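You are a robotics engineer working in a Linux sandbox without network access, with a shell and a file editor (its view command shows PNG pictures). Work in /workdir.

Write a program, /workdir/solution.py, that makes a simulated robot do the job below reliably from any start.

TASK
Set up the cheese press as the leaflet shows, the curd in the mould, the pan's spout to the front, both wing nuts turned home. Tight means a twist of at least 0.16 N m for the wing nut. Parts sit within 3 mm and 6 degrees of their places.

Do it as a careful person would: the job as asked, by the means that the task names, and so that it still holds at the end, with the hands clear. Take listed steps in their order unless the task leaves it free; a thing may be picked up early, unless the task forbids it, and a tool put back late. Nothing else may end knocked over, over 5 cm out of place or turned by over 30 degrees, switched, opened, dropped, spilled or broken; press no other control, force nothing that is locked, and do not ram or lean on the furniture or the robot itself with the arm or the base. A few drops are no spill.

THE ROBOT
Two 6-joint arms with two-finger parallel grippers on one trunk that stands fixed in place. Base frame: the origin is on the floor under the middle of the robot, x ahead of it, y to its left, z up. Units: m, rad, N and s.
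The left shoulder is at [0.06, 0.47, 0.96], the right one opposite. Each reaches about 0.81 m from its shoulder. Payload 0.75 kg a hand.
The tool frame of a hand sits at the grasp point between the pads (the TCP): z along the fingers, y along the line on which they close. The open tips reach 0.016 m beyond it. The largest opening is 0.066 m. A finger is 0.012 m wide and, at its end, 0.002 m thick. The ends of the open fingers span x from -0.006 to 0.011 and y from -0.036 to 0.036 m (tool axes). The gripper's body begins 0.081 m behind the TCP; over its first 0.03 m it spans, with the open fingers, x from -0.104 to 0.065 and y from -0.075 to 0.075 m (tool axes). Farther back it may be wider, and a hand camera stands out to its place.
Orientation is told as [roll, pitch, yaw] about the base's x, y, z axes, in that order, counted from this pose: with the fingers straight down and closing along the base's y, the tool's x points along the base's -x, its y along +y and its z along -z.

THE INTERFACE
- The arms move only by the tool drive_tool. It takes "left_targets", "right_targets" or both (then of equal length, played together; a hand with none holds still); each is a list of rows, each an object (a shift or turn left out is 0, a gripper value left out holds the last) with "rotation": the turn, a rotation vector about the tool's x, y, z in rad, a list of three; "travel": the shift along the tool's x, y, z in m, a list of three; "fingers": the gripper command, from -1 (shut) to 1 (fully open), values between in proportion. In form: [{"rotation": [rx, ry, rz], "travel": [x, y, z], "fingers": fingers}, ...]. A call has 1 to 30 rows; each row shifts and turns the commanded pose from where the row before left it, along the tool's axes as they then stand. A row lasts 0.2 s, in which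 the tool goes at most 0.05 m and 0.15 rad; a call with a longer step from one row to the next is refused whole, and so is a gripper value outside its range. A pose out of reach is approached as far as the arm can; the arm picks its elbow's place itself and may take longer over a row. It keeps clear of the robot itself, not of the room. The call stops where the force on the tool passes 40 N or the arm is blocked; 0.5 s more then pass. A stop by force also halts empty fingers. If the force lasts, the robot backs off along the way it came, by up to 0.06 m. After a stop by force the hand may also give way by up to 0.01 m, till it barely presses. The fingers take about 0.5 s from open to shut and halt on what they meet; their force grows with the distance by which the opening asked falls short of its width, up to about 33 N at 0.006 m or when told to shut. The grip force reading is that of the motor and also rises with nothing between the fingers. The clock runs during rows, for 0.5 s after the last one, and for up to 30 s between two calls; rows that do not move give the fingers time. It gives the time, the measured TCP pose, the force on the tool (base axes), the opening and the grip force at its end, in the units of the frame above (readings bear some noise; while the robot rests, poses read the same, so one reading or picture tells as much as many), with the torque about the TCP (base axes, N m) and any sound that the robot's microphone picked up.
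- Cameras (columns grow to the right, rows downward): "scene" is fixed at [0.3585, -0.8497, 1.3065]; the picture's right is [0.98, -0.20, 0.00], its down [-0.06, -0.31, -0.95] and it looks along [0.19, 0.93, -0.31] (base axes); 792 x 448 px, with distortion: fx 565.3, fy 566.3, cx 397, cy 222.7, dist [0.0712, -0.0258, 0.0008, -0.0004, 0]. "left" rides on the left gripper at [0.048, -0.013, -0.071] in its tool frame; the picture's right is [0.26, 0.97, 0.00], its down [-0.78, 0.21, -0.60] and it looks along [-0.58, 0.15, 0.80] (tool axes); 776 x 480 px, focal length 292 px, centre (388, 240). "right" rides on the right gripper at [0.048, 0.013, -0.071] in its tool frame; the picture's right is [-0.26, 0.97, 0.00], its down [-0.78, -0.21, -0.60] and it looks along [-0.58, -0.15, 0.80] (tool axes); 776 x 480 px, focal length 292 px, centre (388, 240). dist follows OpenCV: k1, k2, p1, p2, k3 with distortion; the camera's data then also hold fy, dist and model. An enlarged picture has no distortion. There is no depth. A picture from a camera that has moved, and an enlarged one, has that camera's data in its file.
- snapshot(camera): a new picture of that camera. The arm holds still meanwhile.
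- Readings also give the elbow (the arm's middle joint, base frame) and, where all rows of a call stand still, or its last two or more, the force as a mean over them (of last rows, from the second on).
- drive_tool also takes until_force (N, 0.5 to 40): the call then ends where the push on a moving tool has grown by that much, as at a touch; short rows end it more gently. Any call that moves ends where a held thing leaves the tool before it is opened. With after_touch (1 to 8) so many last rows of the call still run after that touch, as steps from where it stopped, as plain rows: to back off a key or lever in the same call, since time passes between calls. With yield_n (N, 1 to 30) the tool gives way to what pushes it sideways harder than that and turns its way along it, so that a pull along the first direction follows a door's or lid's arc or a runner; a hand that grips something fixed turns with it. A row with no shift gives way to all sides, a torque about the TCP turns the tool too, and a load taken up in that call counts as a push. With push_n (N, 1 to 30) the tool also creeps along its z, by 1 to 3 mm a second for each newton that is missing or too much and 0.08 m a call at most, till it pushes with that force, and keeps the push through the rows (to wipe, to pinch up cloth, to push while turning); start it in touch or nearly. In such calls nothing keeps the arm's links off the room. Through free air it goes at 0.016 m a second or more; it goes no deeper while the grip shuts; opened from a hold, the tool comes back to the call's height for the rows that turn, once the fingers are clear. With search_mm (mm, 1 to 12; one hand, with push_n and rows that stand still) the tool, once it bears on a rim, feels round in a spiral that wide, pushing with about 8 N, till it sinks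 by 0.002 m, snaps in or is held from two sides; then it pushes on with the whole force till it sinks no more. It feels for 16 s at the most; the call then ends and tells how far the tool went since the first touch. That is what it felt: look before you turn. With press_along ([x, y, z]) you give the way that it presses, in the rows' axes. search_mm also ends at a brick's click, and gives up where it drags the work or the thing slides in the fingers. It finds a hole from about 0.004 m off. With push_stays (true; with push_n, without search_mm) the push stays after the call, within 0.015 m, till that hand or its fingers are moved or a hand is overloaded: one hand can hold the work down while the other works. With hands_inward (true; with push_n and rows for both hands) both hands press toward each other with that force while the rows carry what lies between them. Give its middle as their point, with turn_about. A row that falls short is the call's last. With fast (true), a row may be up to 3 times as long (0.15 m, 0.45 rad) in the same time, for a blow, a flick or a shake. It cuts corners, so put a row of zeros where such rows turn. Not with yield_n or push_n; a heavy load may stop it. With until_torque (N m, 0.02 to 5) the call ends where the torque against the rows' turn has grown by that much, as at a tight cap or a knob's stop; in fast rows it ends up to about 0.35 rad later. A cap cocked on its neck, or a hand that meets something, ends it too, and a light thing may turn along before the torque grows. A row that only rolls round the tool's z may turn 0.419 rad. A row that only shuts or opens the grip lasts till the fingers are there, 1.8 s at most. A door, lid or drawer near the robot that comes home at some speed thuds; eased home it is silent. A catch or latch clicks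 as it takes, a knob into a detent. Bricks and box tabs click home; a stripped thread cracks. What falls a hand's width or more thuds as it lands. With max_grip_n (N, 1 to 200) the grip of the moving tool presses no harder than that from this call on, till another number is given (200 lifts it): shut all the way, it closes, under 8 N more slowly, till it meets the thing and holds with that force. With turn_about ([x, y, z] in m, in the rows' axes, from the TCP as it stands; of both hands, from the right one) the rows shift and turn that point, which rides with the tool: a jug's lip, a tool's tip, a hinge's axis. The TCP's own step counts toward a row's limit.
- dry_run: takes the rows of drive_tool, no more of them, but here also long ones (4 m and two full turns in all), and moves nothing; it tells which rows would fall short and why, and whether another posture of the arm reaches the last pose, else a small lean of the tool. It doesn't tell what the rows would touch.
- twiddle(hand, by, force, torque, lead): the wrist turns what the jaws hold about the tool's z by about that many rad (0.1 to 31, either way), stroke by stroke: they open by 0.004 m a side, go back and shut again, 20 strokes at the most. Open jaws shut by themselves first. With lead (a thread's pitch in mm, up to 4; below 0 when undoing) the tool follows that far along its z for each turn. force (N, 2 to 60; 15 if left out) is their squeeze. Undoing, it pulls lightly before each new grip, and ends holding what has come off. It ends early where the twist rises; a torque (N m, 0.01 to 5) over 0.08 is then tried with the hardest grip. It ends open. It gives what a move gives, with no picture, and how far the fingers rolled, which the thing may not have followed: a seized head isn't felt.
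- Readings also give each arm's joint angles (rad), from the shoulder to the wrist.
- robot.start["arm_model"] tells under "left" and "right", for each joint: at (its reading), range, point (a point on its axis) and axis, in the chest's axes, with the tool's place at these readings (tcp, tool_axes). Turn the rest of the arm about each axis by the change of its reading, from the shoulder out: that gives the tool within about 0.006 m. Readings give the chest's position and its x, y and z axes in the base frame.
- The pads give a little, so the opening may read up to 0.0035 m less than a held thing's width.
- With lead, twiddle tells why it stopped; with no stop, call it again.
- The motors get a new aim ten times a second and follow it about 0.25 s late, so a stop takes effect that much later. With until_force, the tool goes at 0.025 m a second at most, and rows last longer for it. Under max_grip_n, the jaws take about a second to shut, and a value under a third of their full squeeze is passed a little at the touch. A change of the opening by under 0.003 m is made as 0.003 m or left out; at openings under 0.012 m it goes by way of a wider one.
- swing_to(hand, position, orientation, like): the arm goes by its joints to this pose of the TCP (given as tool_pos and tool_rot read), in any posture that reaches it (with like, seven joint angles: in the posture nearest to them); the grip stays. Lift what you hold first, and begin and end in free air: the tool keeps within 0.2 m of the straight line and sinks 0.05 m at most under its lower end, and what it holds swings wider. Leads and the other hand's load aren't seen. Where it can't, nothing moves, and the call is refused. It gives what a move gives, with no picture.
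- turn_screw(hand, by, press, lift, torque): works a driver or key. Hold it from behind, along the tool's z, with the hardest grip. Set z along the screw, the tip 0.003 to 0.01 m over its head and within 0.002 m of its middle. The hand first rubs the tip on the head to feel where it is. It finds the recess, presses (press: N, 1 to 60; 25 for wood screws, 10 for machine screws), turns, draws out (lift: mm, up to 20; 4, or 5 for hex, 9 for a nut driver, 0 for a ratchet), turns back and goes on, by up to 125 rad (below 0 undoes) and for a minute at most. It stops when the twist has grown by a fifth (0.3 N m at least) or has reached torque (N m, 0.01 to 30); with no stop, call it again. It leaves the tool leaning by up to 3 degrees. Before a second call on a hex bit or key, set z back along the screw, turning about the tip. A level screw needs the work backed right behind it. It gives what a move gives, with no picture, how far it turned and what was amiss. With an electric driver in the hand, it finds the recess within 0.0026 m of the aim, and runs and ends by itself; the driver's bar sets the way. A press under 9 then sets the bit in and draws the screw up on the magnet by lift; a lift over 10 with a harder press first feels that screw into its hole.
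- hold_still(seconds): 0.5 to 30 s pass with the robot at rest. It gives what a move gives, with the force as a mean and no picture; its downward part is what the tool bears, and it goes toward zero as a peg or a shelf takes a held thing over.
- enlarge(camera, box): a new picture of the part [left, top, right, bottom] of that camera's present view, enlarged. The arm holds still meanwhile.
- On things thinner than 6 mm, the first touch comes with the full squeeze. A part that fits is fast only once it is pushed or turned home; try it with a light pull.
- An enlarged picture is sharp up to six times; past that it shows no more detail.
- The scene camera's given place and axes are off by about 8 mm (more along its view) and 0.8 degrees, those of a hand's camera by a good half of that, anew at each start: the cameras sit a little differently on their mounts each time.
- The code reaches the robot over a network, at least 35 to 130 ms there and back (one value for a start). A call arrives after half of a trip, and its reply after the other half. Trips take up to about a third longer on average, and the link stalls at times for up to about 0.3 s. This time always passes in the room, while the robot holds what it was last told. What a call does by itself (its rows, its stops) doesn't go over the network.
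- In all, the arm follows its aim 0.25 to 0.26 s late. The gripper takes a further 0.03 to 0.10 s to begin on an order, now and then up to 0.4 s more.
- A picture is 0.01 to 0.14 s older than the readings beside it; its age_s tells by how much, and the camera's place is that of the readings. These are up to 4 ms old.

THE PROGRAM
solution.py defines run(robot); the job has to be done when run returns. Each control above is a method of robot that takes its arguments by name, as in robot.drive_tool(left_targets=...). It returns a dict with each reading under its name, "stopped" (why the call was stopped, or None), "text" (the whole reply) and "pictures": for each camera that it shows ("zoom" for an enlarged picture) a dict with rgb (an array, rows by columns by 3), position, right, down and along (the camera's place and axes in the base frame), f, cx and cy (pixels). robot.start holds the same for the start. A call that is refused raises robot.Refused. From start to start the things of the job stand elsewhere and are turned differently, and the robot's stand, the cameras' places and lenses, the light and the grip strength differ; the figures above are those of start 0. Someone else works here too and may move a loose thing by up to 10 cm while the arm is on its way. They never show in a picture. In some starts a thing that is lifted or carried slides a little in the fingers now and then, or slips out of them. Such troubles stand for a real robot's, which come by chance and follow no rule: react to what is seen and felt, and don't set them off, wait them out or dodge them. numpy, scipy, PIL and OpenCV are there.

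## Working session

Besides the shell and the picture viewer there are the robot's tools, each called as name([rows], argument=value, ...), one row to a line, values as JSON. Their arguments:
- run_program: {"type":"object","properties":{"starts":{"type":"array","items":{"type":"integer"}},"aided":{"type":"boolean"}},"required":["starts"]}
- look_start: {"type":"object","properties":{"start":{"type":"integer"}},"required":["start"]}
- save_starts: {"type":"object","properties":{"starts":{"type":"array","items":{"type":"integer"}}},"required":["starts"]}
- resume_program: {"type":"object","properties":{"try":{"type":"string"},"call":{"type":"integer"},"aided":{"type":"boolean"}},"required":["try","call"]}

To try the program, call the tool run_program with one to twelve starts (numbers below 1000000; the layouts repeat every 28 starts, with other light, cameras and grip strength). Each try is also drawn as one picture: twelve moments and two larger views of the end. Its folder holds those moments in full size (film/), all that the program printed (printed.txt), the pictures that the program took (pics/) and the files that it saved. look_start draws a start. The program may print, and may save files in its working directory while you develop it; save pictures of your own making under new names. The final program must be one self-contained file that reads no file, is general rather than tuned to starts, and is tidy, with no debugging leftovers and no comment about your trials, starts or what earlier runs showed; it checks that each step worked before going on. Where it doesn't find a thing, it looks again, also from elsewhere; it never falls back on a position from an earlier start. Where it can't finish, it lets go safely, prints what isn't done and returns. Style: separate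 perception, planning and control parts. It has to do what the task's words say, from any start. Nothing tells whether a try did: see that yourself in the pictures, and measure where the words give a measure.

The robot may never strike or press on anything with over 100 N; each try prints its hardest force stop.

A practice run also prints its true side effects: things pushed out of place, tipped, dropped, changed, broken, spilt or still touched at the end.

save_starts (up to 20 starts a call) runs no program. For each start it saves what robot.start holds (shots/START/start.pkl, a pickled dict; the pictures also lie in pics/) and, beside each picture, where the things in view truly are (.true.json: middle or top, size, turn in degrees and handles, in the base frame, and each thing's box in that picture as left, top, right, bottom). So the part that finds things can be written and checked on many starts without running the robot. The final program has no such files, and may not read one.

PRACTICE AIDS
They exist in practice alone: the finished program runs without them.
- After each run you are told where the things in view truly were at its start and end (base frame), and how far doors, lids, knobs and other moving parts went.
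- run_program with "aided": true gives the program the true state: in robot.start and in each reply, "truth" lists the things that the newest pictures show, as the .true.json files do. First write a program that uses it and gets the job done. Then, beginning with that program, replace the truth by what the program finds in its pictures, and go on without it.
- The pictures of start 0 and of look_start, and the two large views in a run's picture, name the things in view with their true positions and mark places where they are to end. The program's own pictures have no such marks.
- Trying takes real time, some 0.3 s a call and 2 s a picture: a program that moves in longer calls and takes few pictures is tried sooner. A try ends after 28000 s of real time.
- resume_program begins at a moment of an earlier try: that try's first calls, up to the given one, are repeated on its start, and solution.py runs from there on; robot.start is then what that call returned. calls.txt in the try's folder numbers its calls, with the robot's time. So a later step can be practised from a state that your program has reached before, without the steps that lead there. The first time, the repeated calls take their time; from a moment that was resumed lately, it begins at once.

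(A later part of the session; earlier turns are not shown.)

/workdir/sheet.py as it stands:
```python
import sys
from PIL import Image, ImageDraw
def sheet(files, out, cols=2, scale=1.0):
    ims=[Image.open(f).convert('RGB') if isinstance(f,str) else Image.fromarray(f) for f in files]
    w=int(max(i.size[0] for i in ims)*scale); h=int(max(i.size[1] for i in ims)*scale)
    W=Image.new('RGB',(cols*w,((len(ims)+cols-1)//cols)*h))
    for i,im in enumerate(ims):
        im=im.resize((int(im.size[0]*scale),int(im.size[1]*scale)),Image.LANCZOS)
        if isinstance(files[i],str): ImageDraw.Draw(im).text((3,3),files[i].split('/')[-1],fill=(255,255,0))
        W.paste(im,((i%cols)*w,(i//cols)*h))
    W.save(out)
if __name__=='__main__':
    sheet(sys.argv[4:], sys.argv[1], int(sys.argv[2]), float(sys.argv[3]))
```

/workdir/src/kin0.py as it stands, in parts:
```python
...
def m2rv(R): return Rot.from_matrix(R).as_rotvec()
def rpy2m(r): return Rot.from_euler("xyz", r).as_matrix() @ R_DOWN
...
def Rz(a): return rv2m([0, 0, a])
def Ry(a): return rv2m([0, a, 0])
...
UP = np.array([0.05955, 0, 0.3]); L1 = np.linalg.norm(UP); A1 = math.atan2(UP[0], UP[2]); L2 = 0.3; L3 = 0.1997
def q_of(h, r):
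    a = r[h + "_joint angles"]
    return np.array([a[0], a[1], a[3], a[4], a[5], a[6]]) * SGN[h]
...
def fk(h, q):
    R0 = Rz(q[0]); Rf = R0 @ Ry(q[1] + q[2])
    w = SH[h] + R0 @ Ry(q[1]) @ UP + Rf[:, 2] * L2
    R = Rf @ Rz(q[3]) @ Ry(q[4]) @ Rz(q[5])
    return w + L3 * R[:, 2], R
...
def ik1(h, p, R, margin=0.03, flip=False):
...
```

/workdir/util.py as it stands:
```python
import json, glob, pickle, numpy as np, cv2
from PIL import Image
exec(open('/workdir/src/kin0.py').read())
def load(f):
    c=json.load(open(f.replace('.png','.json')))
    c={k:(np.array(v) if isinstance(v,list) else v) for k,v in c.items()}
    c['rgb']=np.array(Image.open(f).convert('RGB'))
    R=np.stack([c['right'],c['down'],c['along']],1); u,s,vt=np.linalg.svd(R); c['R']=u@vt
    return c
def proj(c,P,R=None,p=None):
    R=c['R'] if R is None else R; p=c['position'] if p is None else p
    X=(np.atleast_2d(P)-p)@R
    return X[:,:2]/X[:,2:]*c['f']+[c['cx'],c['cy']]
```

View /tmp/s1.png

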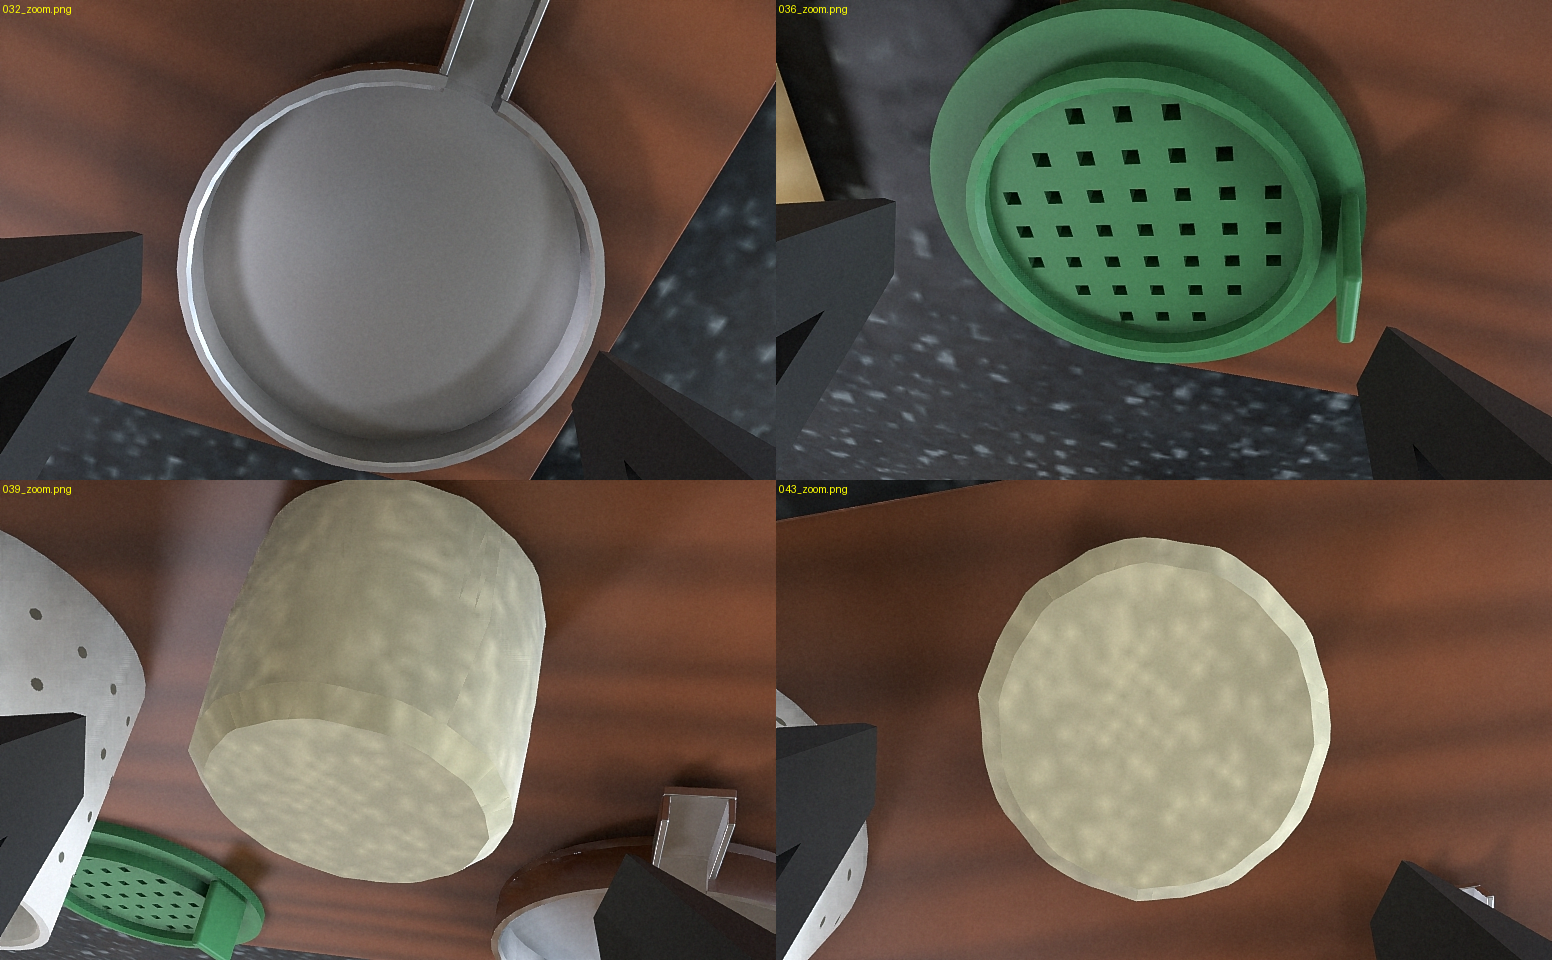

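View /tmp/s2.png

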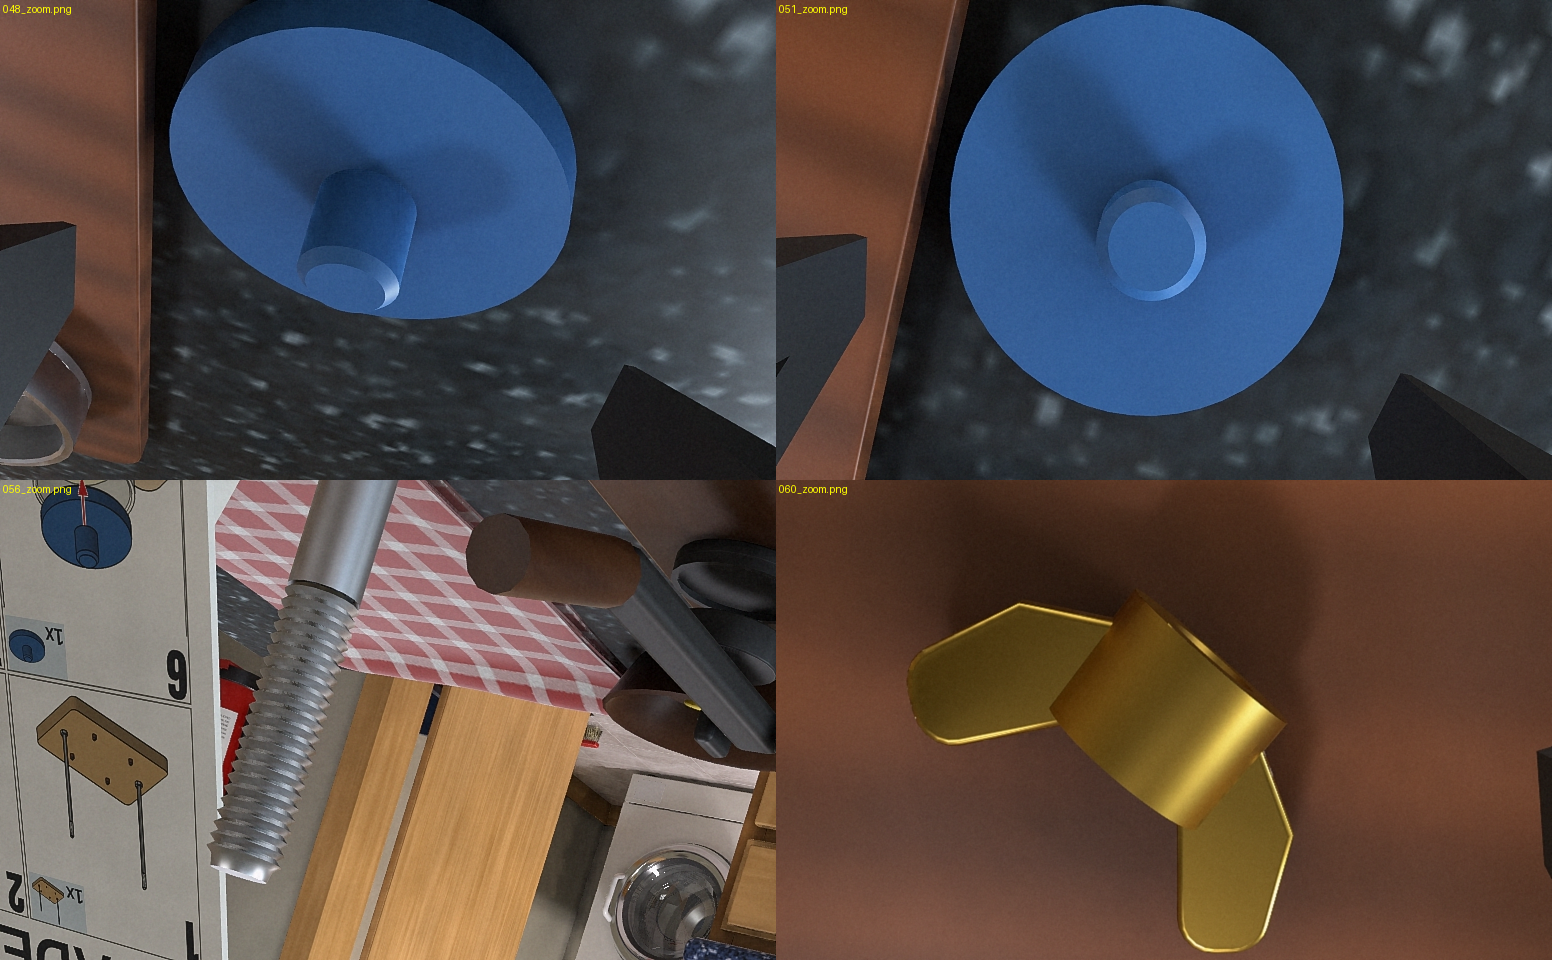

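View /tmp/s3.png

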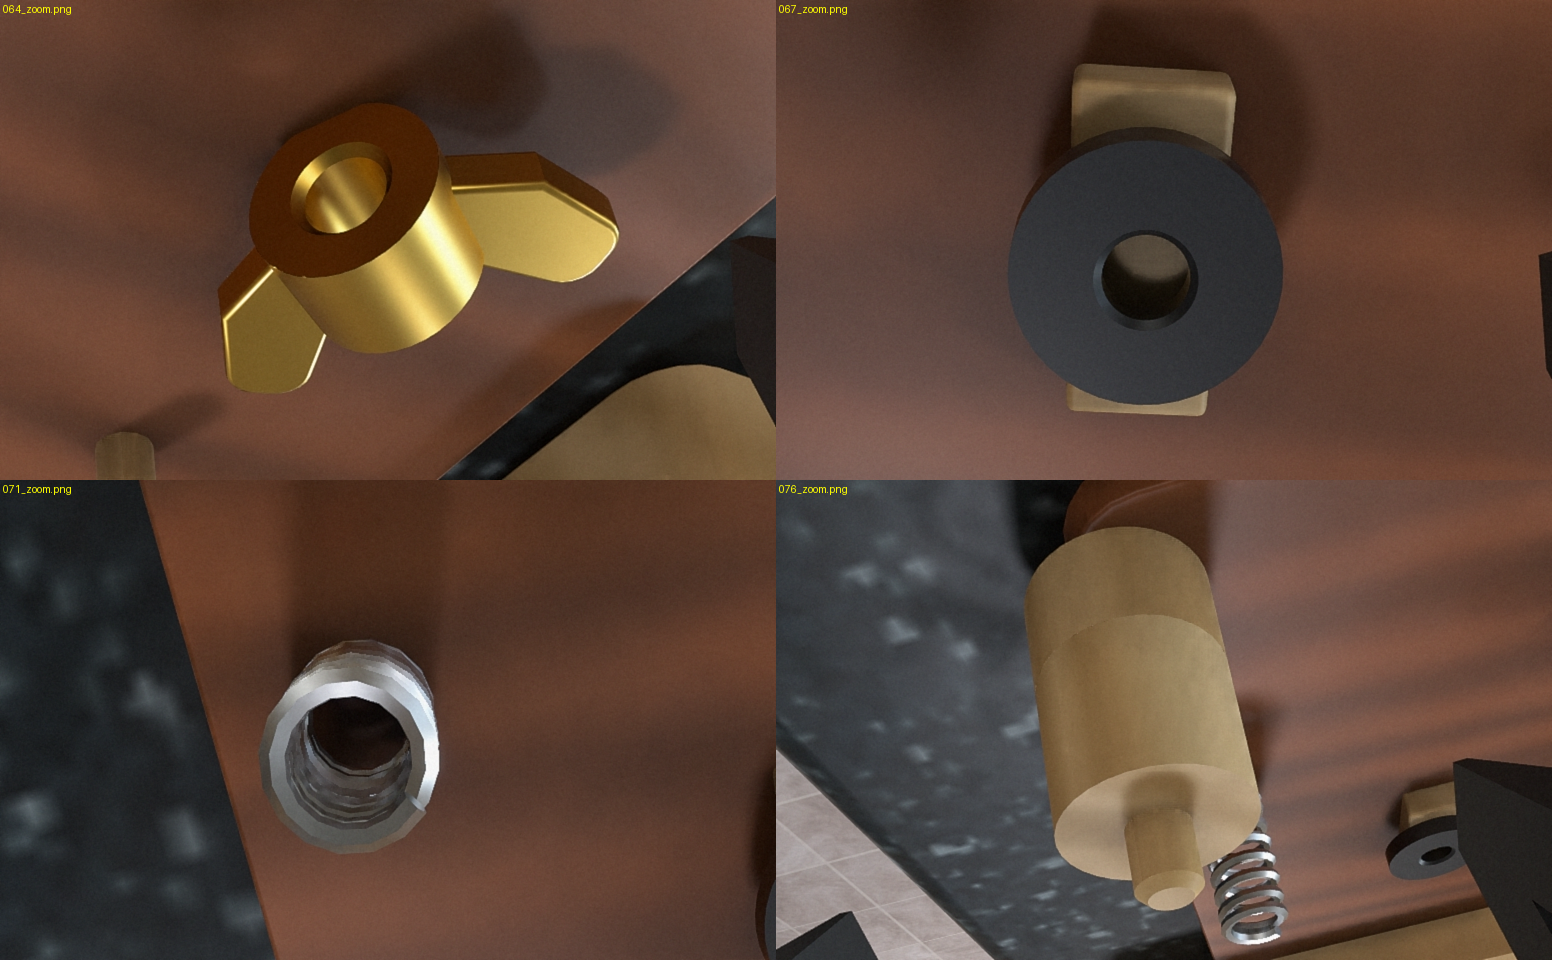

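```bash
cd /workdir; P=runs/007_start3/pics; Q=runs/009_start3/pics; R=runs/008_start3/pics; python3 sheet.py /tmp/s1.png 2 1.0 $P/082*.png $Q/020*.png $R/085*.png $R/088*.png; python3 sheet.py /tmp/s2.png 2 1.0 $Q/026*.png $Q/027*.png $Q/028*.png $Q/029*.png;  python3 sheet.py /tmp/s3.png 2 1.0 $Q/004*.png $Q/005*.png $Q/011*.png $Q/012*.png
```

```text
(no output)
```

View /tmp/s1.png

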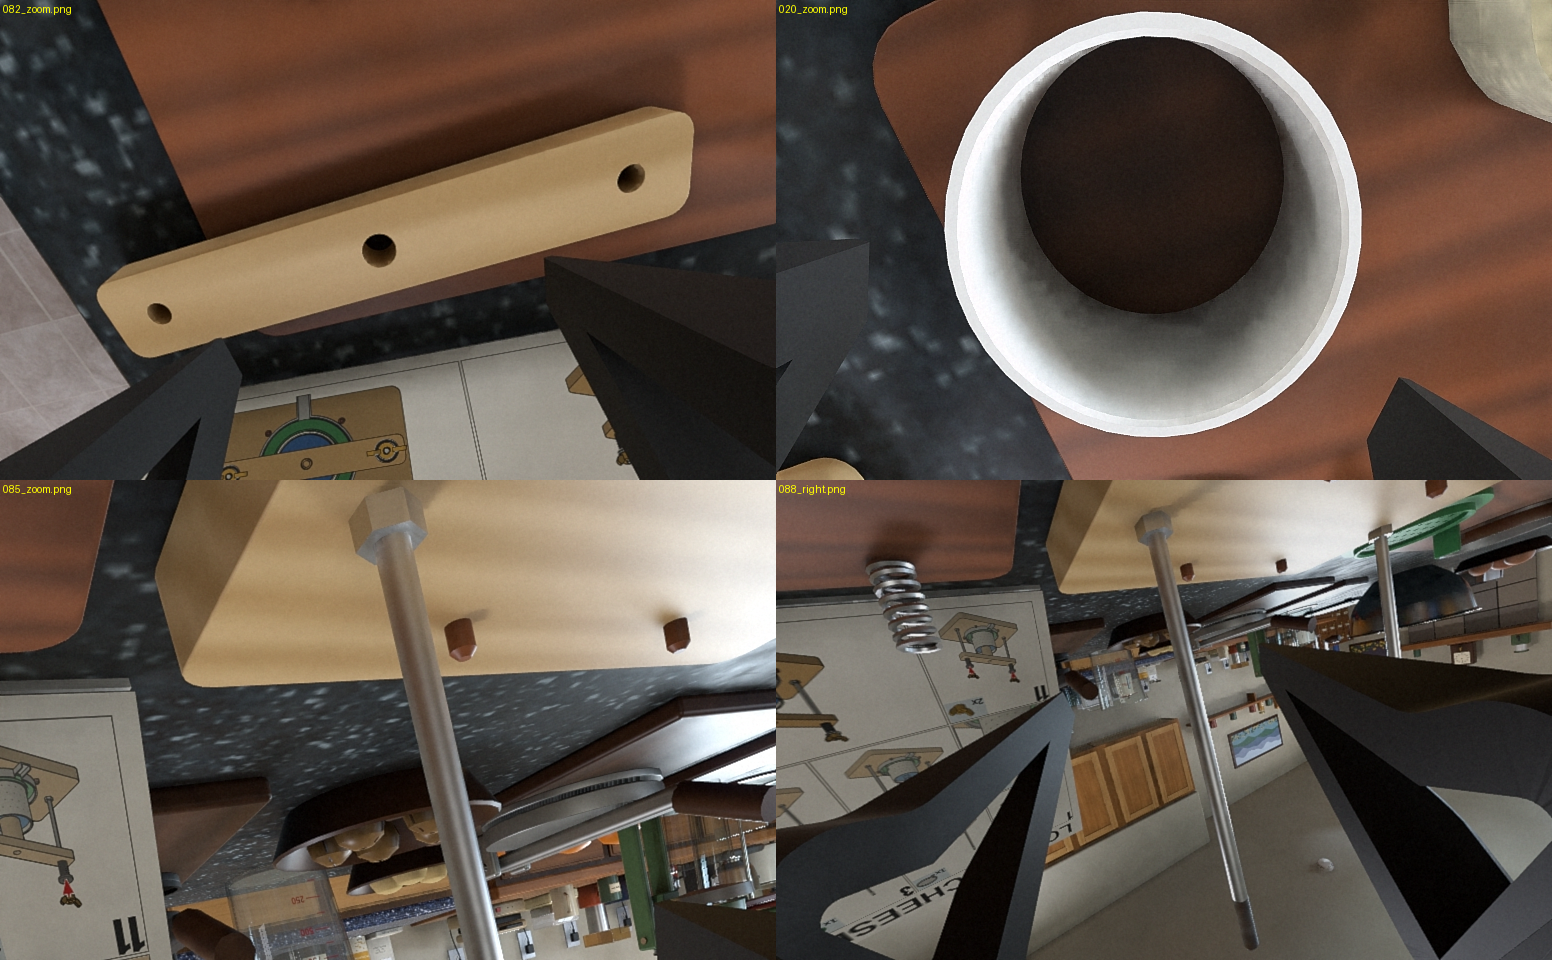

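View /tmp/s2.png

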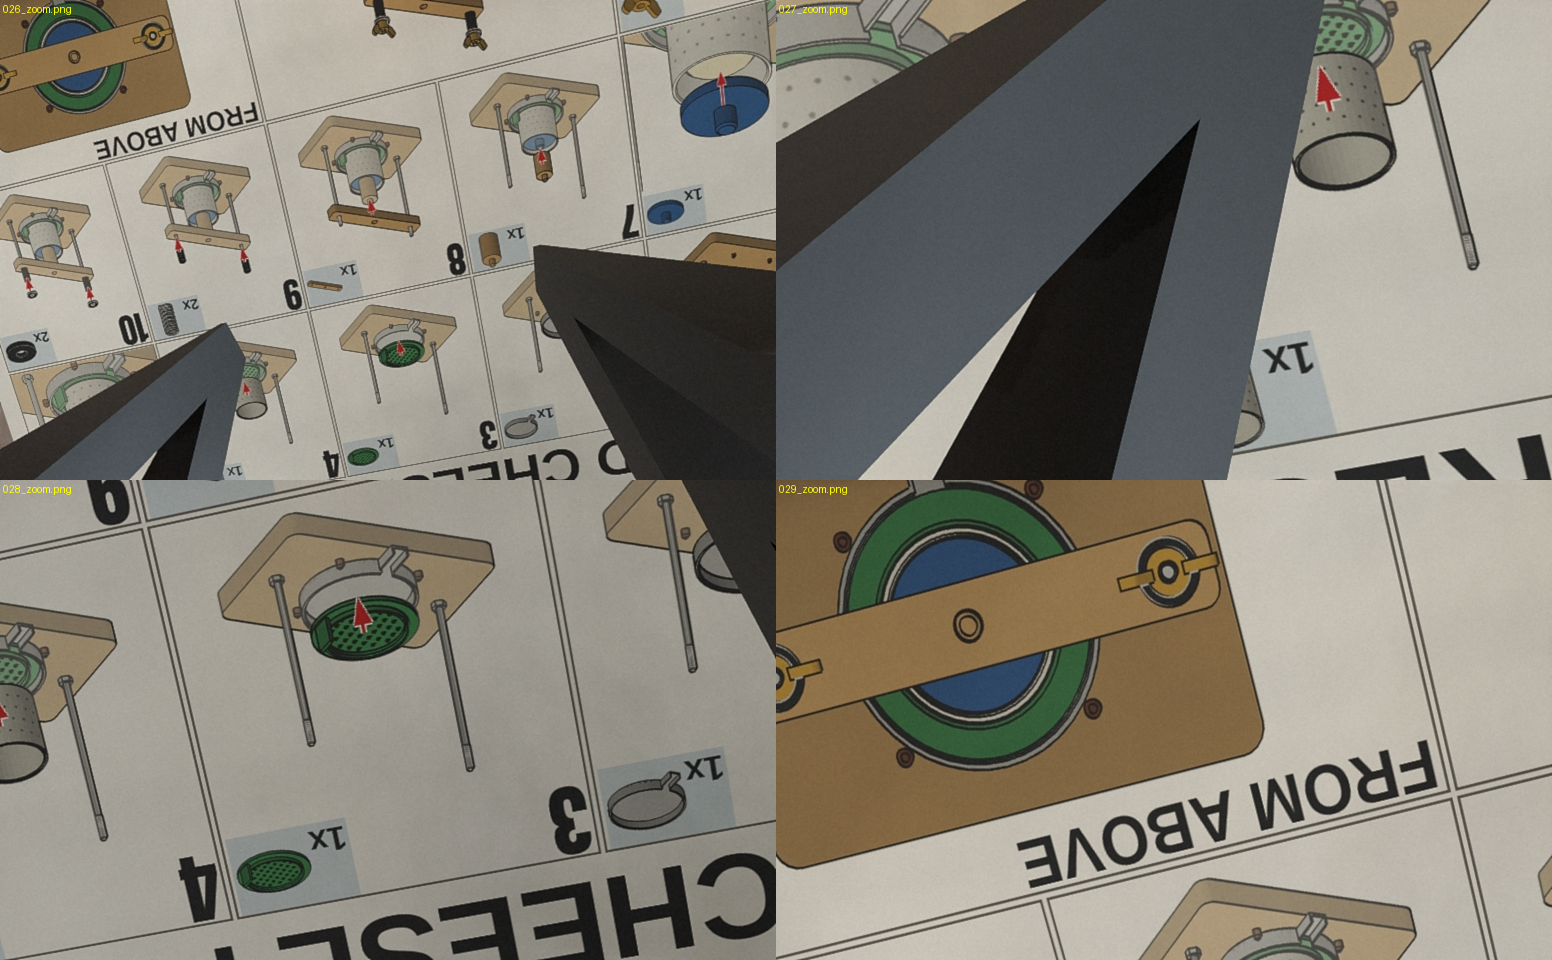

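View /tmp/s3.png

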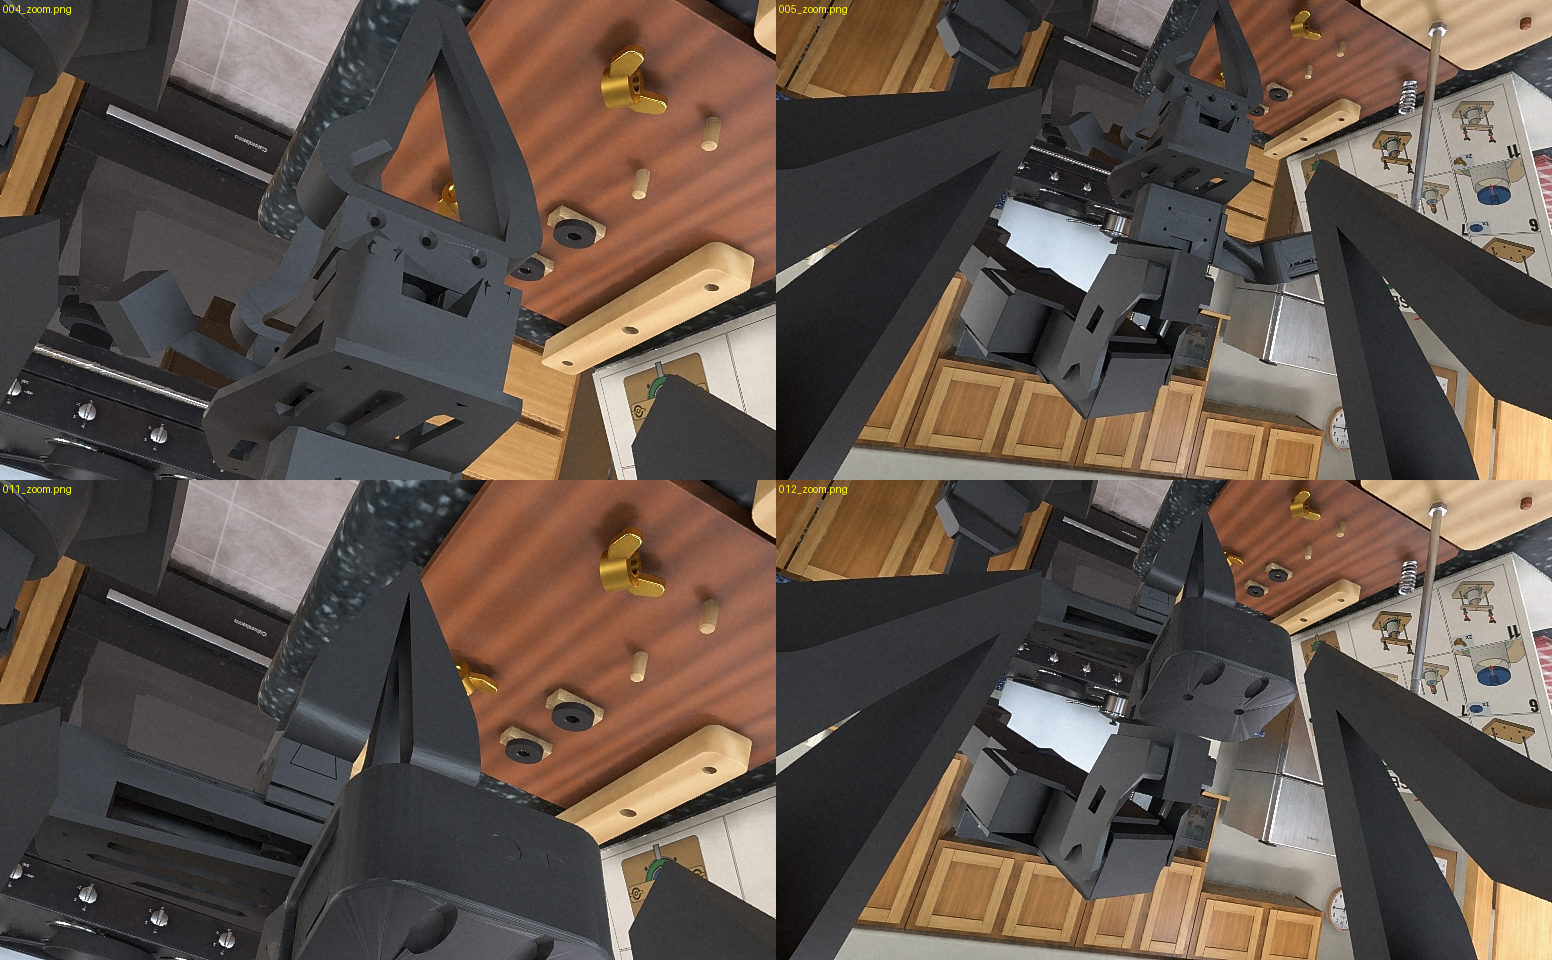

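```bash
cd /workdir; cat > t5.py <<'EOF'
from util import *
np.set_printoptions(precision=2,suppress=True,linewidth=200)
def jac(h,q):
    p,R=fk(h,q); J=np.zeros((6,6))
    for i in range(6):
        d=np.zeros(6); d[i]=1e-6; p2,R2=fk(h,q+d); J[:3,i]=(p2-p)/1e-6; J[3:,i]=m2rv(R2@R.T)/1e-6
    return J
D=[]
for run in ['005_start3','006_start3','006_start7','007_start3','009_start3']:
    L=pickle.load(open(f'runs/{run}/log.pkl','rb'))
    for e in L:
        if e['name'] not in('drive_tool','swing_to'): continue
        h=e['kw'].get('hand') or ('left' if 'left_targets' in e['kw'] else 'right')
        q=q_of(h,e); p,R=e['cmd'][h]
        c=[x for x in (ik1(h,p,R,0,False),ik1(h,p,R,0,True)) if x is not None]
        if not c: continue
        qc=min(c,key=lambda x:abs(x-q).sum())
        tau=jac(h,q).T@np.r_[e[h+'_force'],e[h+'_moment']]
        D.append((run,e['name'],h,q,qc,tau,e['tag']))
pickle.dump(D,open('/tmp/D.pkl','wb'))
for d in D[:40]: print(d[0][:3],d[1][:5],d[2][0],d[6][:8].ljust(8),d[3],(d[4]-d[3])*1e3,d[5])
print(len(D))
EOF
python3 t5.py; python3 -c "
import pickle
L=pickle.load(open('/workdir/runs/005_start3/log.pkl','rb'))
print(L[3]['text']); print(L[3].keys())"
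```

```text
005 drive r a        [ 0.42 -0.19  1.54  0.    1.79  0.42] [-2.78  1.7   6.6  -2.   -5.71 -0.78] [-0.18 -0.51 -0.35 -0.09  0.33 -0.01]
005 drive r zero     [ 0.42 -0.19  1.54  0.    1.79  0.42] [-2.78 -0.3   6.6  -2.   -5.71 -0.78] [ 0.13 -0.5  -0.31  0.12  0.38 -0.02]
005 drive r zero     [ 0.42 -0.19  1.54  0.    1.79  0.42] [-2.78 -0.3   6.6  -2.   -3.71 -0.78] [-0.12 -0.48 -0.1  -0.03  0.48  0.03]
005 drive r x1mm     [ 0.42 -0.18  1.54  0.    1.79  0.42] [-4.15 -0.31  3.58 -2.   -3.68 -0.15] [ 0.09 -0.13  0.79  0.09  0.81  0.02]
005 drive r x1mm     [ 0.42 -0.18  1.54  0.    1.79  0.41] [-3.51  2.69  0.54 -2.   -3.64  0.49] [ 0.07 -0.15  0.85  0.08  0.83  0.01]
005 drive r x1mm     [ 0.42 -0.18  1.54  0.    1.79  0.41] [-4.86  3.7  -2.51 -2.   -3.6  -0.86] [0.1  0.46 1.33 0.1  0.73 0.02]
005 drive r x1mm     [ 0.42 -0.18  1.54  0.    1.79  0.41] [-4.21  6.7  -5.57 -2.   -3.54 -1.21] [ 0.03 -0.11  0.96  0.05  0.95  0.04]
005 drive r x1mm     [ 0.41 -0.18  1.54  0.    1.79  0.41] [-3.54  4.71 -8.65 -2.   -3.47 -0.54] [ 0.33  0.48  2.25  0.21  1.27 -0.01]
005 drive r x1mm     [ 0.41 -0.17  1.54  0.    1.79  0.41] [-1.87  4.73 -9.74 -2.   -3.4   2.13] [0.07 0.46 2.42 0.07 1.42 0.03]
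005 drive r -x1mm    [ 0.41 -0.17  1.53  0.    1.79  0.41] [-0.54 -0.29 -4.65 -2.   -3.47  3.46] [0.01 0.81 1.71 0.05 0.64 0.06]
005 drive r -x1mm    [ 0.41 -0.17  1.53  0.    1.79  0.41] [ 0.79 -3.3  -1.57 -2.   -3.54  4.79] [ 0.21  0.5   1.39  0.16  0.64 -0.01]
005 drive r -x1mm    [ 0.41 -0.17  1.53  0.    1.79  0.41] [ 2.14 -6.3   1.49 -2.   -3.6   6.14] [ 0.03  0.28 -0.12  0.   -0.29 -0.04]
005 drive r -x1mm    [ 0.41 -0.17  1.53  0.    1.79  0.41] [ 3.49 -9.31  4.54 -2.   -3.64  7.49] [ 0.03  0.29 -0.87  0.02 -0.84 -0.04]
005 drive r -x1mm    [ 0.41 -0.17  1.53  0.    1.79  0.41] [  4.85 -12.31   7.58  -2.    -3.68   8.85] [-0.08  0.1  -1.94 -0.06 -1.13  0.01]
005 drive r -x1mm    [ 0.41 -0.18  1.53  0.    1.79  0.41] [  4.22 -12.3   10.6   -2.    -3.71   8.22] [ 0.12 -0.19 -2.47  0.05 -1.54 -0.04]
005 drive r y1mm     [ 0.42 -0.18  1.53  0.    1.79  0.41] [  4.31 -10.97   9.26  -2.    -3.7    7.31] [ 0.23 -0.61 -2.47  0.16 -1.13 -0.04]
005 drive r y1mm     [ 0.42 -0.18  1.54  0.    1.79  0.42] [ 3.39 -9.62  5.9   0.   -3.69  7.39] [ 0.11 -0.33 -2.26  0.11 -1.17  0.01]
005 drive r y1mm     [ 0.42 -0.18  1.54  0.    1.79  0.42] [ 6.46 -8.27  4.53  0.   -3.67 10.46] [-0.06  0.37 -0.69 -0.09 -0.79 -0.04]
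005 drive r y1mm     [ 0.43 -0.18  1.54  0.    1.79  0.42] [ 2.53 -6.9   3.15  0.   -3.65  6.53] [-0.1   0.29  0.13 -0.06 -0.17 -0.  ]
005 drive r y1mm     [ 0.43 -0.18  1.54  0.    1.79  0.42] [ 4.58 -5.53  1.75  0.   -3.63  9.58] [-0.2   0.31  0.15 -0.13 -0.18 -0.03]
005 drive r y1mm     [ 0.43 -0.18  1.54  0.    1.79  0.43] [ 3.63 -4.15  0.35  0.   -3.61  8.63] [-0.19  0.36  0.7  -0.11  0.12  0.02]
005 drive r -y1mm    [ 0.43 -0.18  1.53  0.    1.79  0.43] [ 0.58 -5.53  3.75  0.   -3.63  5.58] [-0.14  0.27 -0.42 -0.11 -0.36 -0.01]
005 drive r -y1mm    [ 0.43 -0.18  1.54  0.    1.79  0.43] [-2.47 -6.9   3.15  0.   -3.65  2.53] [ 0.06 -0.03 -0.63 -0.   -0.29 -0.04]
005 drive r -y1mm    [ 0.43 -0.18  1.54  0.    1.79  0.43] [-1.54 -8.27  4.53  0.   -3.67  1.46] [ 0.09 -0.45 -1.39  0.11 -0.54 -0.03]
005 drive r -y1mm    [ 0.43 -0.18  1.54  0.    1.79  0.42] [-1.61 -9.62  5.9   0.   -3.69  2.39] [ 0.5  -0.03 -1.13  0.33 -0.62  0.02]
005 drive r -y1mm    [ 0.42 -0.18  1.54  0.    1.79  0.42] [ -2.69 -10.97   7.26   0.    -1.7    0.31] [ 0.08 -0.1  -2.59  0.04 -1.53  0.02]
005 drive r -y1mm    [ 0.42 -0.18  1.54  0.    1.79  0.42] [ -3.78 -12.3    8.6    0.    -1.71  -0.78] [ 0.34 -0.4  -2.54  0.24 -1.29  0.02]
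005 drive r z1mm     [ 0.42 -0.18  1.54  0.    1.79  0.42] [-3.78 -9.58  2.47  0.    1.71 -0.78] [ 0.3   0.08 -0.82  0.17 -0.68 -0.01]
005 drive r z1mm     [ 0.42 -0.18  1.54  0.    1.79  0.42] [-3.78 -8.85 -1.69  0.    3.13 -0.78] [ 0.04  0.7  -0.15  0.02 -0.8  -0.02]
005 drive r z1mm     [ 0.42 -0.18  1.54  0.    1.79  0.42] [-3.78 -8.11 -3.86  0.    3.56 -0.78] [ 0.    0.44  0.15  0.02 -0.43  0.01]
005 drive r z1mm     [ 0.42 -0.18  1.54  0.    1.8   0.42] [-3.78 -7.35 -8.04  0.    0.98 -0.78] [ 0.1   1.25  1.55  0.06 -0.05 -0.02]
005 drive r z1mm     [ 0.42 -0.18  1.53  0.    1.8   0.42] [-3.78 -6.58 -8.24  0.    1.42 -0.78] [ 0.17  1.36  1.49  0.13 -0.14 -0.03]
005 drive r z1mm     [ 0.42 -0.18  1.53  0.    1.8   0.42] [-3.78 -5.8  -7.46  0.    0.85 -0.78] [-0.03  1.23  1.64 -0.02  0.03  0.03]
005 drive r -z1mm    [ 0.42 -0.18  1.53  0.    1.8   0.42] [-3.78 -6.58 -3.24  0.   -2.58 -0.78] [ 0.09  0.62 -0.35  0.05 -0.59  0.04]
005 drive r -z1mm    [ 0.42 -0.18  1.53  0.    1.8   0.42] [-0.78 -7.35  0.96  0.   -6.02  1.22] [ 0.04  0.16 -0.84  0.08 -0.44  0.04]
005 drive r -z1mm    [ 0.42 -0.18  1.53  0.    1.8   0.42] [-0.78 -8.11  5.14  0.   -5.44  1.22] [-0.07  0.09 -1.14 -0.03 -0.56  0.02]
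005 drive r -z1mm    [ 0.42 -0.18  1.53  0.    1.8   0.42] [-0.78 -8.85  9.31  0.   -8.87  1.22] [ 0.01  0.16 -0.96  0.03 -0.54 -0.01]
005 drive r -z1mm    [ 0.42 -0.18  1.53  0.    1.79  0.42] [-0.78 -9.58  8.47  0.   -5.29  1.22] [ 0.25 -0.24 -2.26  0.14 -1.14 -0.03]
005 drive r -z1mm    [ 0.42 -0.18  1.53  0.    1.79  0.42] [ -0.78 -10.3   12.6    0.    -8.71   1.22] [ 0.12 -0.25 -2.02  0.08 -0.97  0.01]
005 drive r v        [0.29 0.21 1.2  0.09 2.02 0.33] [-0.86  1.19 -3.19  0.8   2.82 -4.63] [-0.03  1.    2.63 -0.29  1.15  0.04]
235
time_s: 2.8
left_tool_pos: [0.3973, 0.4707, 1.1333]
left_tool_rot: [-0.002, 0.012, 0.0]
left_force: [1.4, 0.1, 1.8]
left_mean force: [1.12, 0.17, 1.71]
left_moment: [0.08, 0.22, 0.04]
left_width: 0.0659
left_finger_force: 0.0
left_joint angles: [-0.003, -0.037, 0.0, 1.368, 0.002, 1.824, -0.003]
left_elbow: [0.108, 0.4701, 1.262]
right_tool_pos: [0.3294, -0.3492, 1.1323]
right_tool_rot: [0.002, -0.003, 0.002]
right_force: [-1.0, -0.8, 1.7]
right_mean force: [-0.61, -0.24, 2.04]
right_moment: [-0.06, 0.23, -0.03]
right_width: 0.0659
right_finger_force: 0.1
right_joint angles: [0.421, -0.188, 0.0, 1.538, 0.002, 1.789, 0.419]
right_elbow: [0.0619, -0.4689, 1.2659]
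right joints allow a turn about the tool's z of: [2.618, -3.316]
chest position: [-0.0, -0.0, 0.96]
chest axes: [[1.0, 0.0, 0.0], [0.0, 1.0, 0.0], [0.0, 0.0, 1.0]]
dict_keys(['stopped', 'text', 'time_s', 'left_tool_pos', 'left_tool_rot', 'left_force', 'left_mean force', 'left_moment', 'left_width', 'left_finger_force', 'left_joint angles', 'left_elbow', 'right_tool_pos', 'right_tool_rot', 'right_force', 'right_mean force', 'right_moment', 'right_width', 'right_finger_force', 'right_joint angles', 'right_elbow', "right joints allow a turn about the tool's z of", 'chest position', 'chest axes', 'truth', 'pictures', 'n', 'name', 'kw', 'tag', 'cmd', 'real'])
```

```bash
cd /workdir; cat > t6.py <<'EOF'
from util import *
np.set_printoptions(precision=1,suppress=True,linewidth=200)
X=[]
for run in ['006_start3','006_start7','007_start3','009_start3']:
    L=pickle.load(open(f'runs/{run}/log.pkl','rb')); prev={}
    for e in L:
        if e['name'] not in('drive_tool','swing_to'): continue
        h=e['kw'].get('hand') or ('left' if 'left_targets' in e['kw'] else 'right')
        q0=q_of(h,e)
        def near(p,R):
            c=[x for x in (ik1(h,p,R,-.1,False),ik1(h,p,R,-.1,True)) if x is not None]
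            return min(c,key=lambda x:abs(x-q0).sum()) if c else None
        q=near(np.array(e[h+'_tool_pos']),rpy2m(e[h+'_tool_rot'])); qc=near(*e['cmd'][h])
        if e['name']=='swing_to' and h in prev and q is not None and qc is not None and q[4]>.3: X.append((run,h,q,qc,prev[h]))
        if q is not None: prev[h]=q
def grav(q):
    # columns: torque per unit first-moment
    Rf=Ry(q[1]+q[2]); R4=Rf@Rz(q[3]); R5=R4@Ry(q[4]); R=R5@Rz(q[5])
    return Rf,R4,R5,R
for j in range(6):
    A=[];b=[]
    for run,h,q,qc,qp in X:
        Rf,R4,R5,R=grav(q); ax=[np.array([0,0,1.]),np.array([0,1.,0]),np.array([0,1.,0]),Rf[:,2],R4[:,1],R[:,2]][j]
        g=lambda v: np.cross(v,[0,0,-1.])@ax
        f=[np.tanh((q[j]-qp[j])/.02),g(R[:,2]),g(R[:,0])]
        f+=[g(Rf[:,2]) if j<3 else 0,g(Ry(q[1])@UP/L1) if j<2 else 0]
        A.append(f); b.append((qc[j]-q[j])*1e3)
    A=np.array(A);b=np.array(b); w=np.linalg.lstsq(A,b,rcond=None)[0]
    print(j,len(b),w,'rms',np.std(b-A@w).round(2),'raw',np.sqrt((b**2).mean()).round(2))
    if j in(0,1,2,4): print('   ',(b-A@w)[:60:2])
EOF
python3 t6.py
```

```text
0 114 [2.6 0.  0.  0.  0. ] rms 2.27 raw 3.41
    [ 2.1 -2.2 -0.1  1.4 -0.2  0.1  0.5  1.   1.7  1.4 -1.3  0.8  1.7  1.4  1.6 -0.9  0.3  0.7 -0.1  2.2  1.5 -0.3  1.3  0.4  1.7 -1.3  2.  -0.5 -0.3 -1.5]
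1 114 [  9.5  -2.5   0.1  -8.3 -15.3] rms 2.86 raw 11.67
    [ 3.6  2.9 -2.9  0.8 -2.4 -1.1  1.   1.   3.3 -0.8  1.9  1.1 -6.1 -2.6 -1.2  2.9 -6.1 -3.2  2.8 -1.2 -3.3 -2.9  0.9 -1.2 -4.8 -0.6 -3.8 -1.3  1.   0.5]
2 114 [ 9.  -1.1 -0.3 -8.7  0. ] rms 2.75 raw 12.13
    [-3.6 -3.2  3.6  0.4  2.8  0.9  0.6 -2.8 -3.1 -3.1 -5.2 -1.3  2.   2.5  2.1 -1.3  6.3  1.1 -1.8 -1.3  6.4  2.6 -2.1  3.4  6.7 -0.8  1.9  0.7 -0.7 -0.9]
3 114 [ 2.2 -9.8  0.5  0.   0. ] rms 2.67 raw 3.74
4 114 [ 4.3 -3.8  0.2  0.   0. ] rms 2.61 raw 5.35
    [ 5.1  1.9 -2.3  0.3  2.9 -1.   2.9  1.1  4.5  3.7  5.9  2.2 -2.9  1.4 -1.1  3.  -5.2  0.1  3.8 -1.6 -1.5 -3.3  3.1 -2.5 -6.8  0.9  0.9 -0.7 -0.6 -4. ]
5 114 [4.2 0.  1.7 0.  0. ] rms 3.64 raw 5.43
```

```bash
cd /workdir; cat > t7.py <<'EOF'
from util import *
np.set_printoptions(precision=2,suppress=True,linewidth=200)
Q=[];Qr=[]
for run in ['006_start3']:
    L=pickle.load(open(f'runs/{run}/log.pkl','rb')); prev={}
    for e in L:
        if e['name'] not in('drive_tool','swing_to'): continue
        h=e['kw'].get('hand') or ('left' if 'left_targets' in e['kw'] else 'right')
        if h!='right': continue
        q0=q_of(h,e); Qr.append(q0)
Qr=np.array(Qr)
for j in range(6):
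    s=np.linspace(1.1e-3,4e-3,200000); m=abs(np.exp(2j*np.pi*Qr[:,j][None]/s[:,None]).mean(1)); print(j,s[m.argmax()],m.max(),abs(np.exp(2j*np.pi*Qr[:,j]/(2*np.pi/4096)).mean()))
L=pickle.load(open(f'runs/005_start3/log.pkl','rb'))
for e in L[:24]: print(e['tag'],e['right_tool_pos'],e['right_tool_rot'],e['right_joint angles'],e['left_tool_pos'],e['left_joint angles'])
EOF
python3 t7.py
```

```text
0 0.00234158320791604 0.5355695695649322 0.1530599047088165
1 0.0023412642063210315 0.6459470966507204 0.07363813906509052
2 0.002340988704943525 0.5294768987178625 0.08969524563087827
3 0.001744238221191106 0.5190524653583484 0.14258664022186052
4 0.0023413512067560335 0.5034491055024805 0.006396083150462014
5 0.001310077050385252 0.5241699684323746 0.11068814770552834
a [0.3292, -0.3492, 1.1326] [0.002, -0.003, 0.002] [0.421, -0.19, 0.0, 1.538, 0.002, 1.791, 0.419] [0.3972, 0.4707, 1.1334] [-0.003, -0.037, 0.0, 1.368, 0.002, 1.824, -0.003]Traceback (most recent call last):
  File "/workdir/t7.py", line 15, in <module>
    for e in L[:24]: print(e['tag'],e['right_tool_pos'],e['right_tool_rot'],e['right_joint angles'],e['left_tool_pos'],e['left_joint angles'])
                                    ~^^^^^^^^^^^^^^^^^^
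KeyError: 'right_tool_pos'
```

```bash
cd /workdir; P=runs/007_start3/pics; python3 sheet.py /tmp/s1.png 2 1.0 $P/012*.png $P/014*.png $P/027*.png $P/029*.png; cat $P/012_right.json; echo; cat $P/032_zoom.json; cat t3.py | head -60
```

```text
{"position": [0.3518, -0.3374, 1.1074], "right": [0.2574, 0.9663, -0.0049], "down": [0.7796, -0.2046, 0.5919], "along": [0.5709, -0.1561, -0.806], "f": 292.2, "cx": 388.0, "cy": 240.0, "age_s": 0.022}
{"position": [0.4458, 0.3741, 1.1173], "right": [-0.2594, 0.9657, 0.012], "down": [0.7871, 0.2042, 0.5819], "along": [0.5596, 0.1604, -0.8131], "f": 655.5, "cx": 400.3, "cy": 432.9, "age_s": 0.052}from util import *
from scipy.optimize import least_squares
def frames(h,q):
    R0=Rz(q[0]); Ru=R0@Ry(q[1]); Rf=R0@Ry(q[1]+q[2]); S=SH[h]
    E=S+Ru@UP; W=E+Rf[:,2]*L2; R4=Rf@Rz(q[3]); R=R4@Ry(q[4])@Rz(q[5])
    ax=[R0[:,2],R0[:,1],R0[:,1],Rf[:,2],R4[:,1],R[:,2]]; pt=[S,S,E,W,W,W]
    ms=[(1,0.79,S+Ru@[0.02,0,0.2]),(2,0.32,E+Rf[:,2]*0.1),(3,0.41,E+Rf[:,2]*0.25),(4,0.115,W+R[:,2]*0.045),(5,0.70,W+R@[-0.012,0,0.11])]
    tau=np.array([sum(m*np.dot(ax[j],np.cross(c-pt[j],[0,0,-9.81])) for k,m,c in ms if k>=j) for j in range(6)])
    return tau
def ik_any(h,p,R,q0):
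    return ik(h,p,R,-1)
for run in ['006_start3','006_start7']:
    C=pickle.load(open(f'runs/{run}/ba.pkl','rb'))
    for h in SH:
        D=[c for c in C if c['h']==h and c['cnt']>400]
        Q=[ik(h,np.array(c['e'][h+'_tool_pos']),rpy2m(c['e'][h+'_tool_rot']),-1) for c in D]
        T=[frames(h,q) for q in Q]
        p0,R0=fk(h,Q[0]); Xp=R0.T@(D[0]['position']-p0); XR=R0.T@D[0]['R']
        for mode in ['off','off+flex','off+flex+gain']:
            def res(x,prior=True):
                out=[]
                for c,q,t in zip(D,Q,T):
                    qq=q+x[:6]
                    if 'flex' in mode: qq=qq+x[16:22]*t
                    if 'gain' in mode: qq=qq+x[22:28]*(q-[0,0,1.5,0,1.6,0])
                    p,R=fk(h,qq)
                    pc=p+R@(Xp+x[6:9]); Rc=R@rv2m(x[9:12])@XR
                    o=np.array([0.4,0,0.915])
                    pt=o+(c['pt']-o)*(1+x[12])+[x[13],x[14],0]
                    out.append(np.r_[(pc-pt)*1e3,m2rv(Rc@c['Rt'].T)*200])
                out=np.array(out)
                return np.r_[out.ravel(),x*3] if prior else out
            s=least_squares(res,np.zeros(28)); r=res(s.x,False); x=s.x
            print(run,h,mode,'rms mm',r[:,:3].std(0).round(2),'deg',np.degrees(r[:,3:].std(0)/200).round(2))
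            print('    off deg',np.degrees(x[:6]).round(2),'cam mm',(x[6:9]*1e3).round(1),'deg',np.degrees(x[9:12]).round(2),'scale',x[12].round(4),(x[13:15]*1e3).round(1),'flex deg/Nm',np.degrees(x[16:22]).round(2),x[22:].round(3) if 'gain' in mode else '')
        print('tau',np.mean(T,0).round(2),np.std(T,0).round(2))
```

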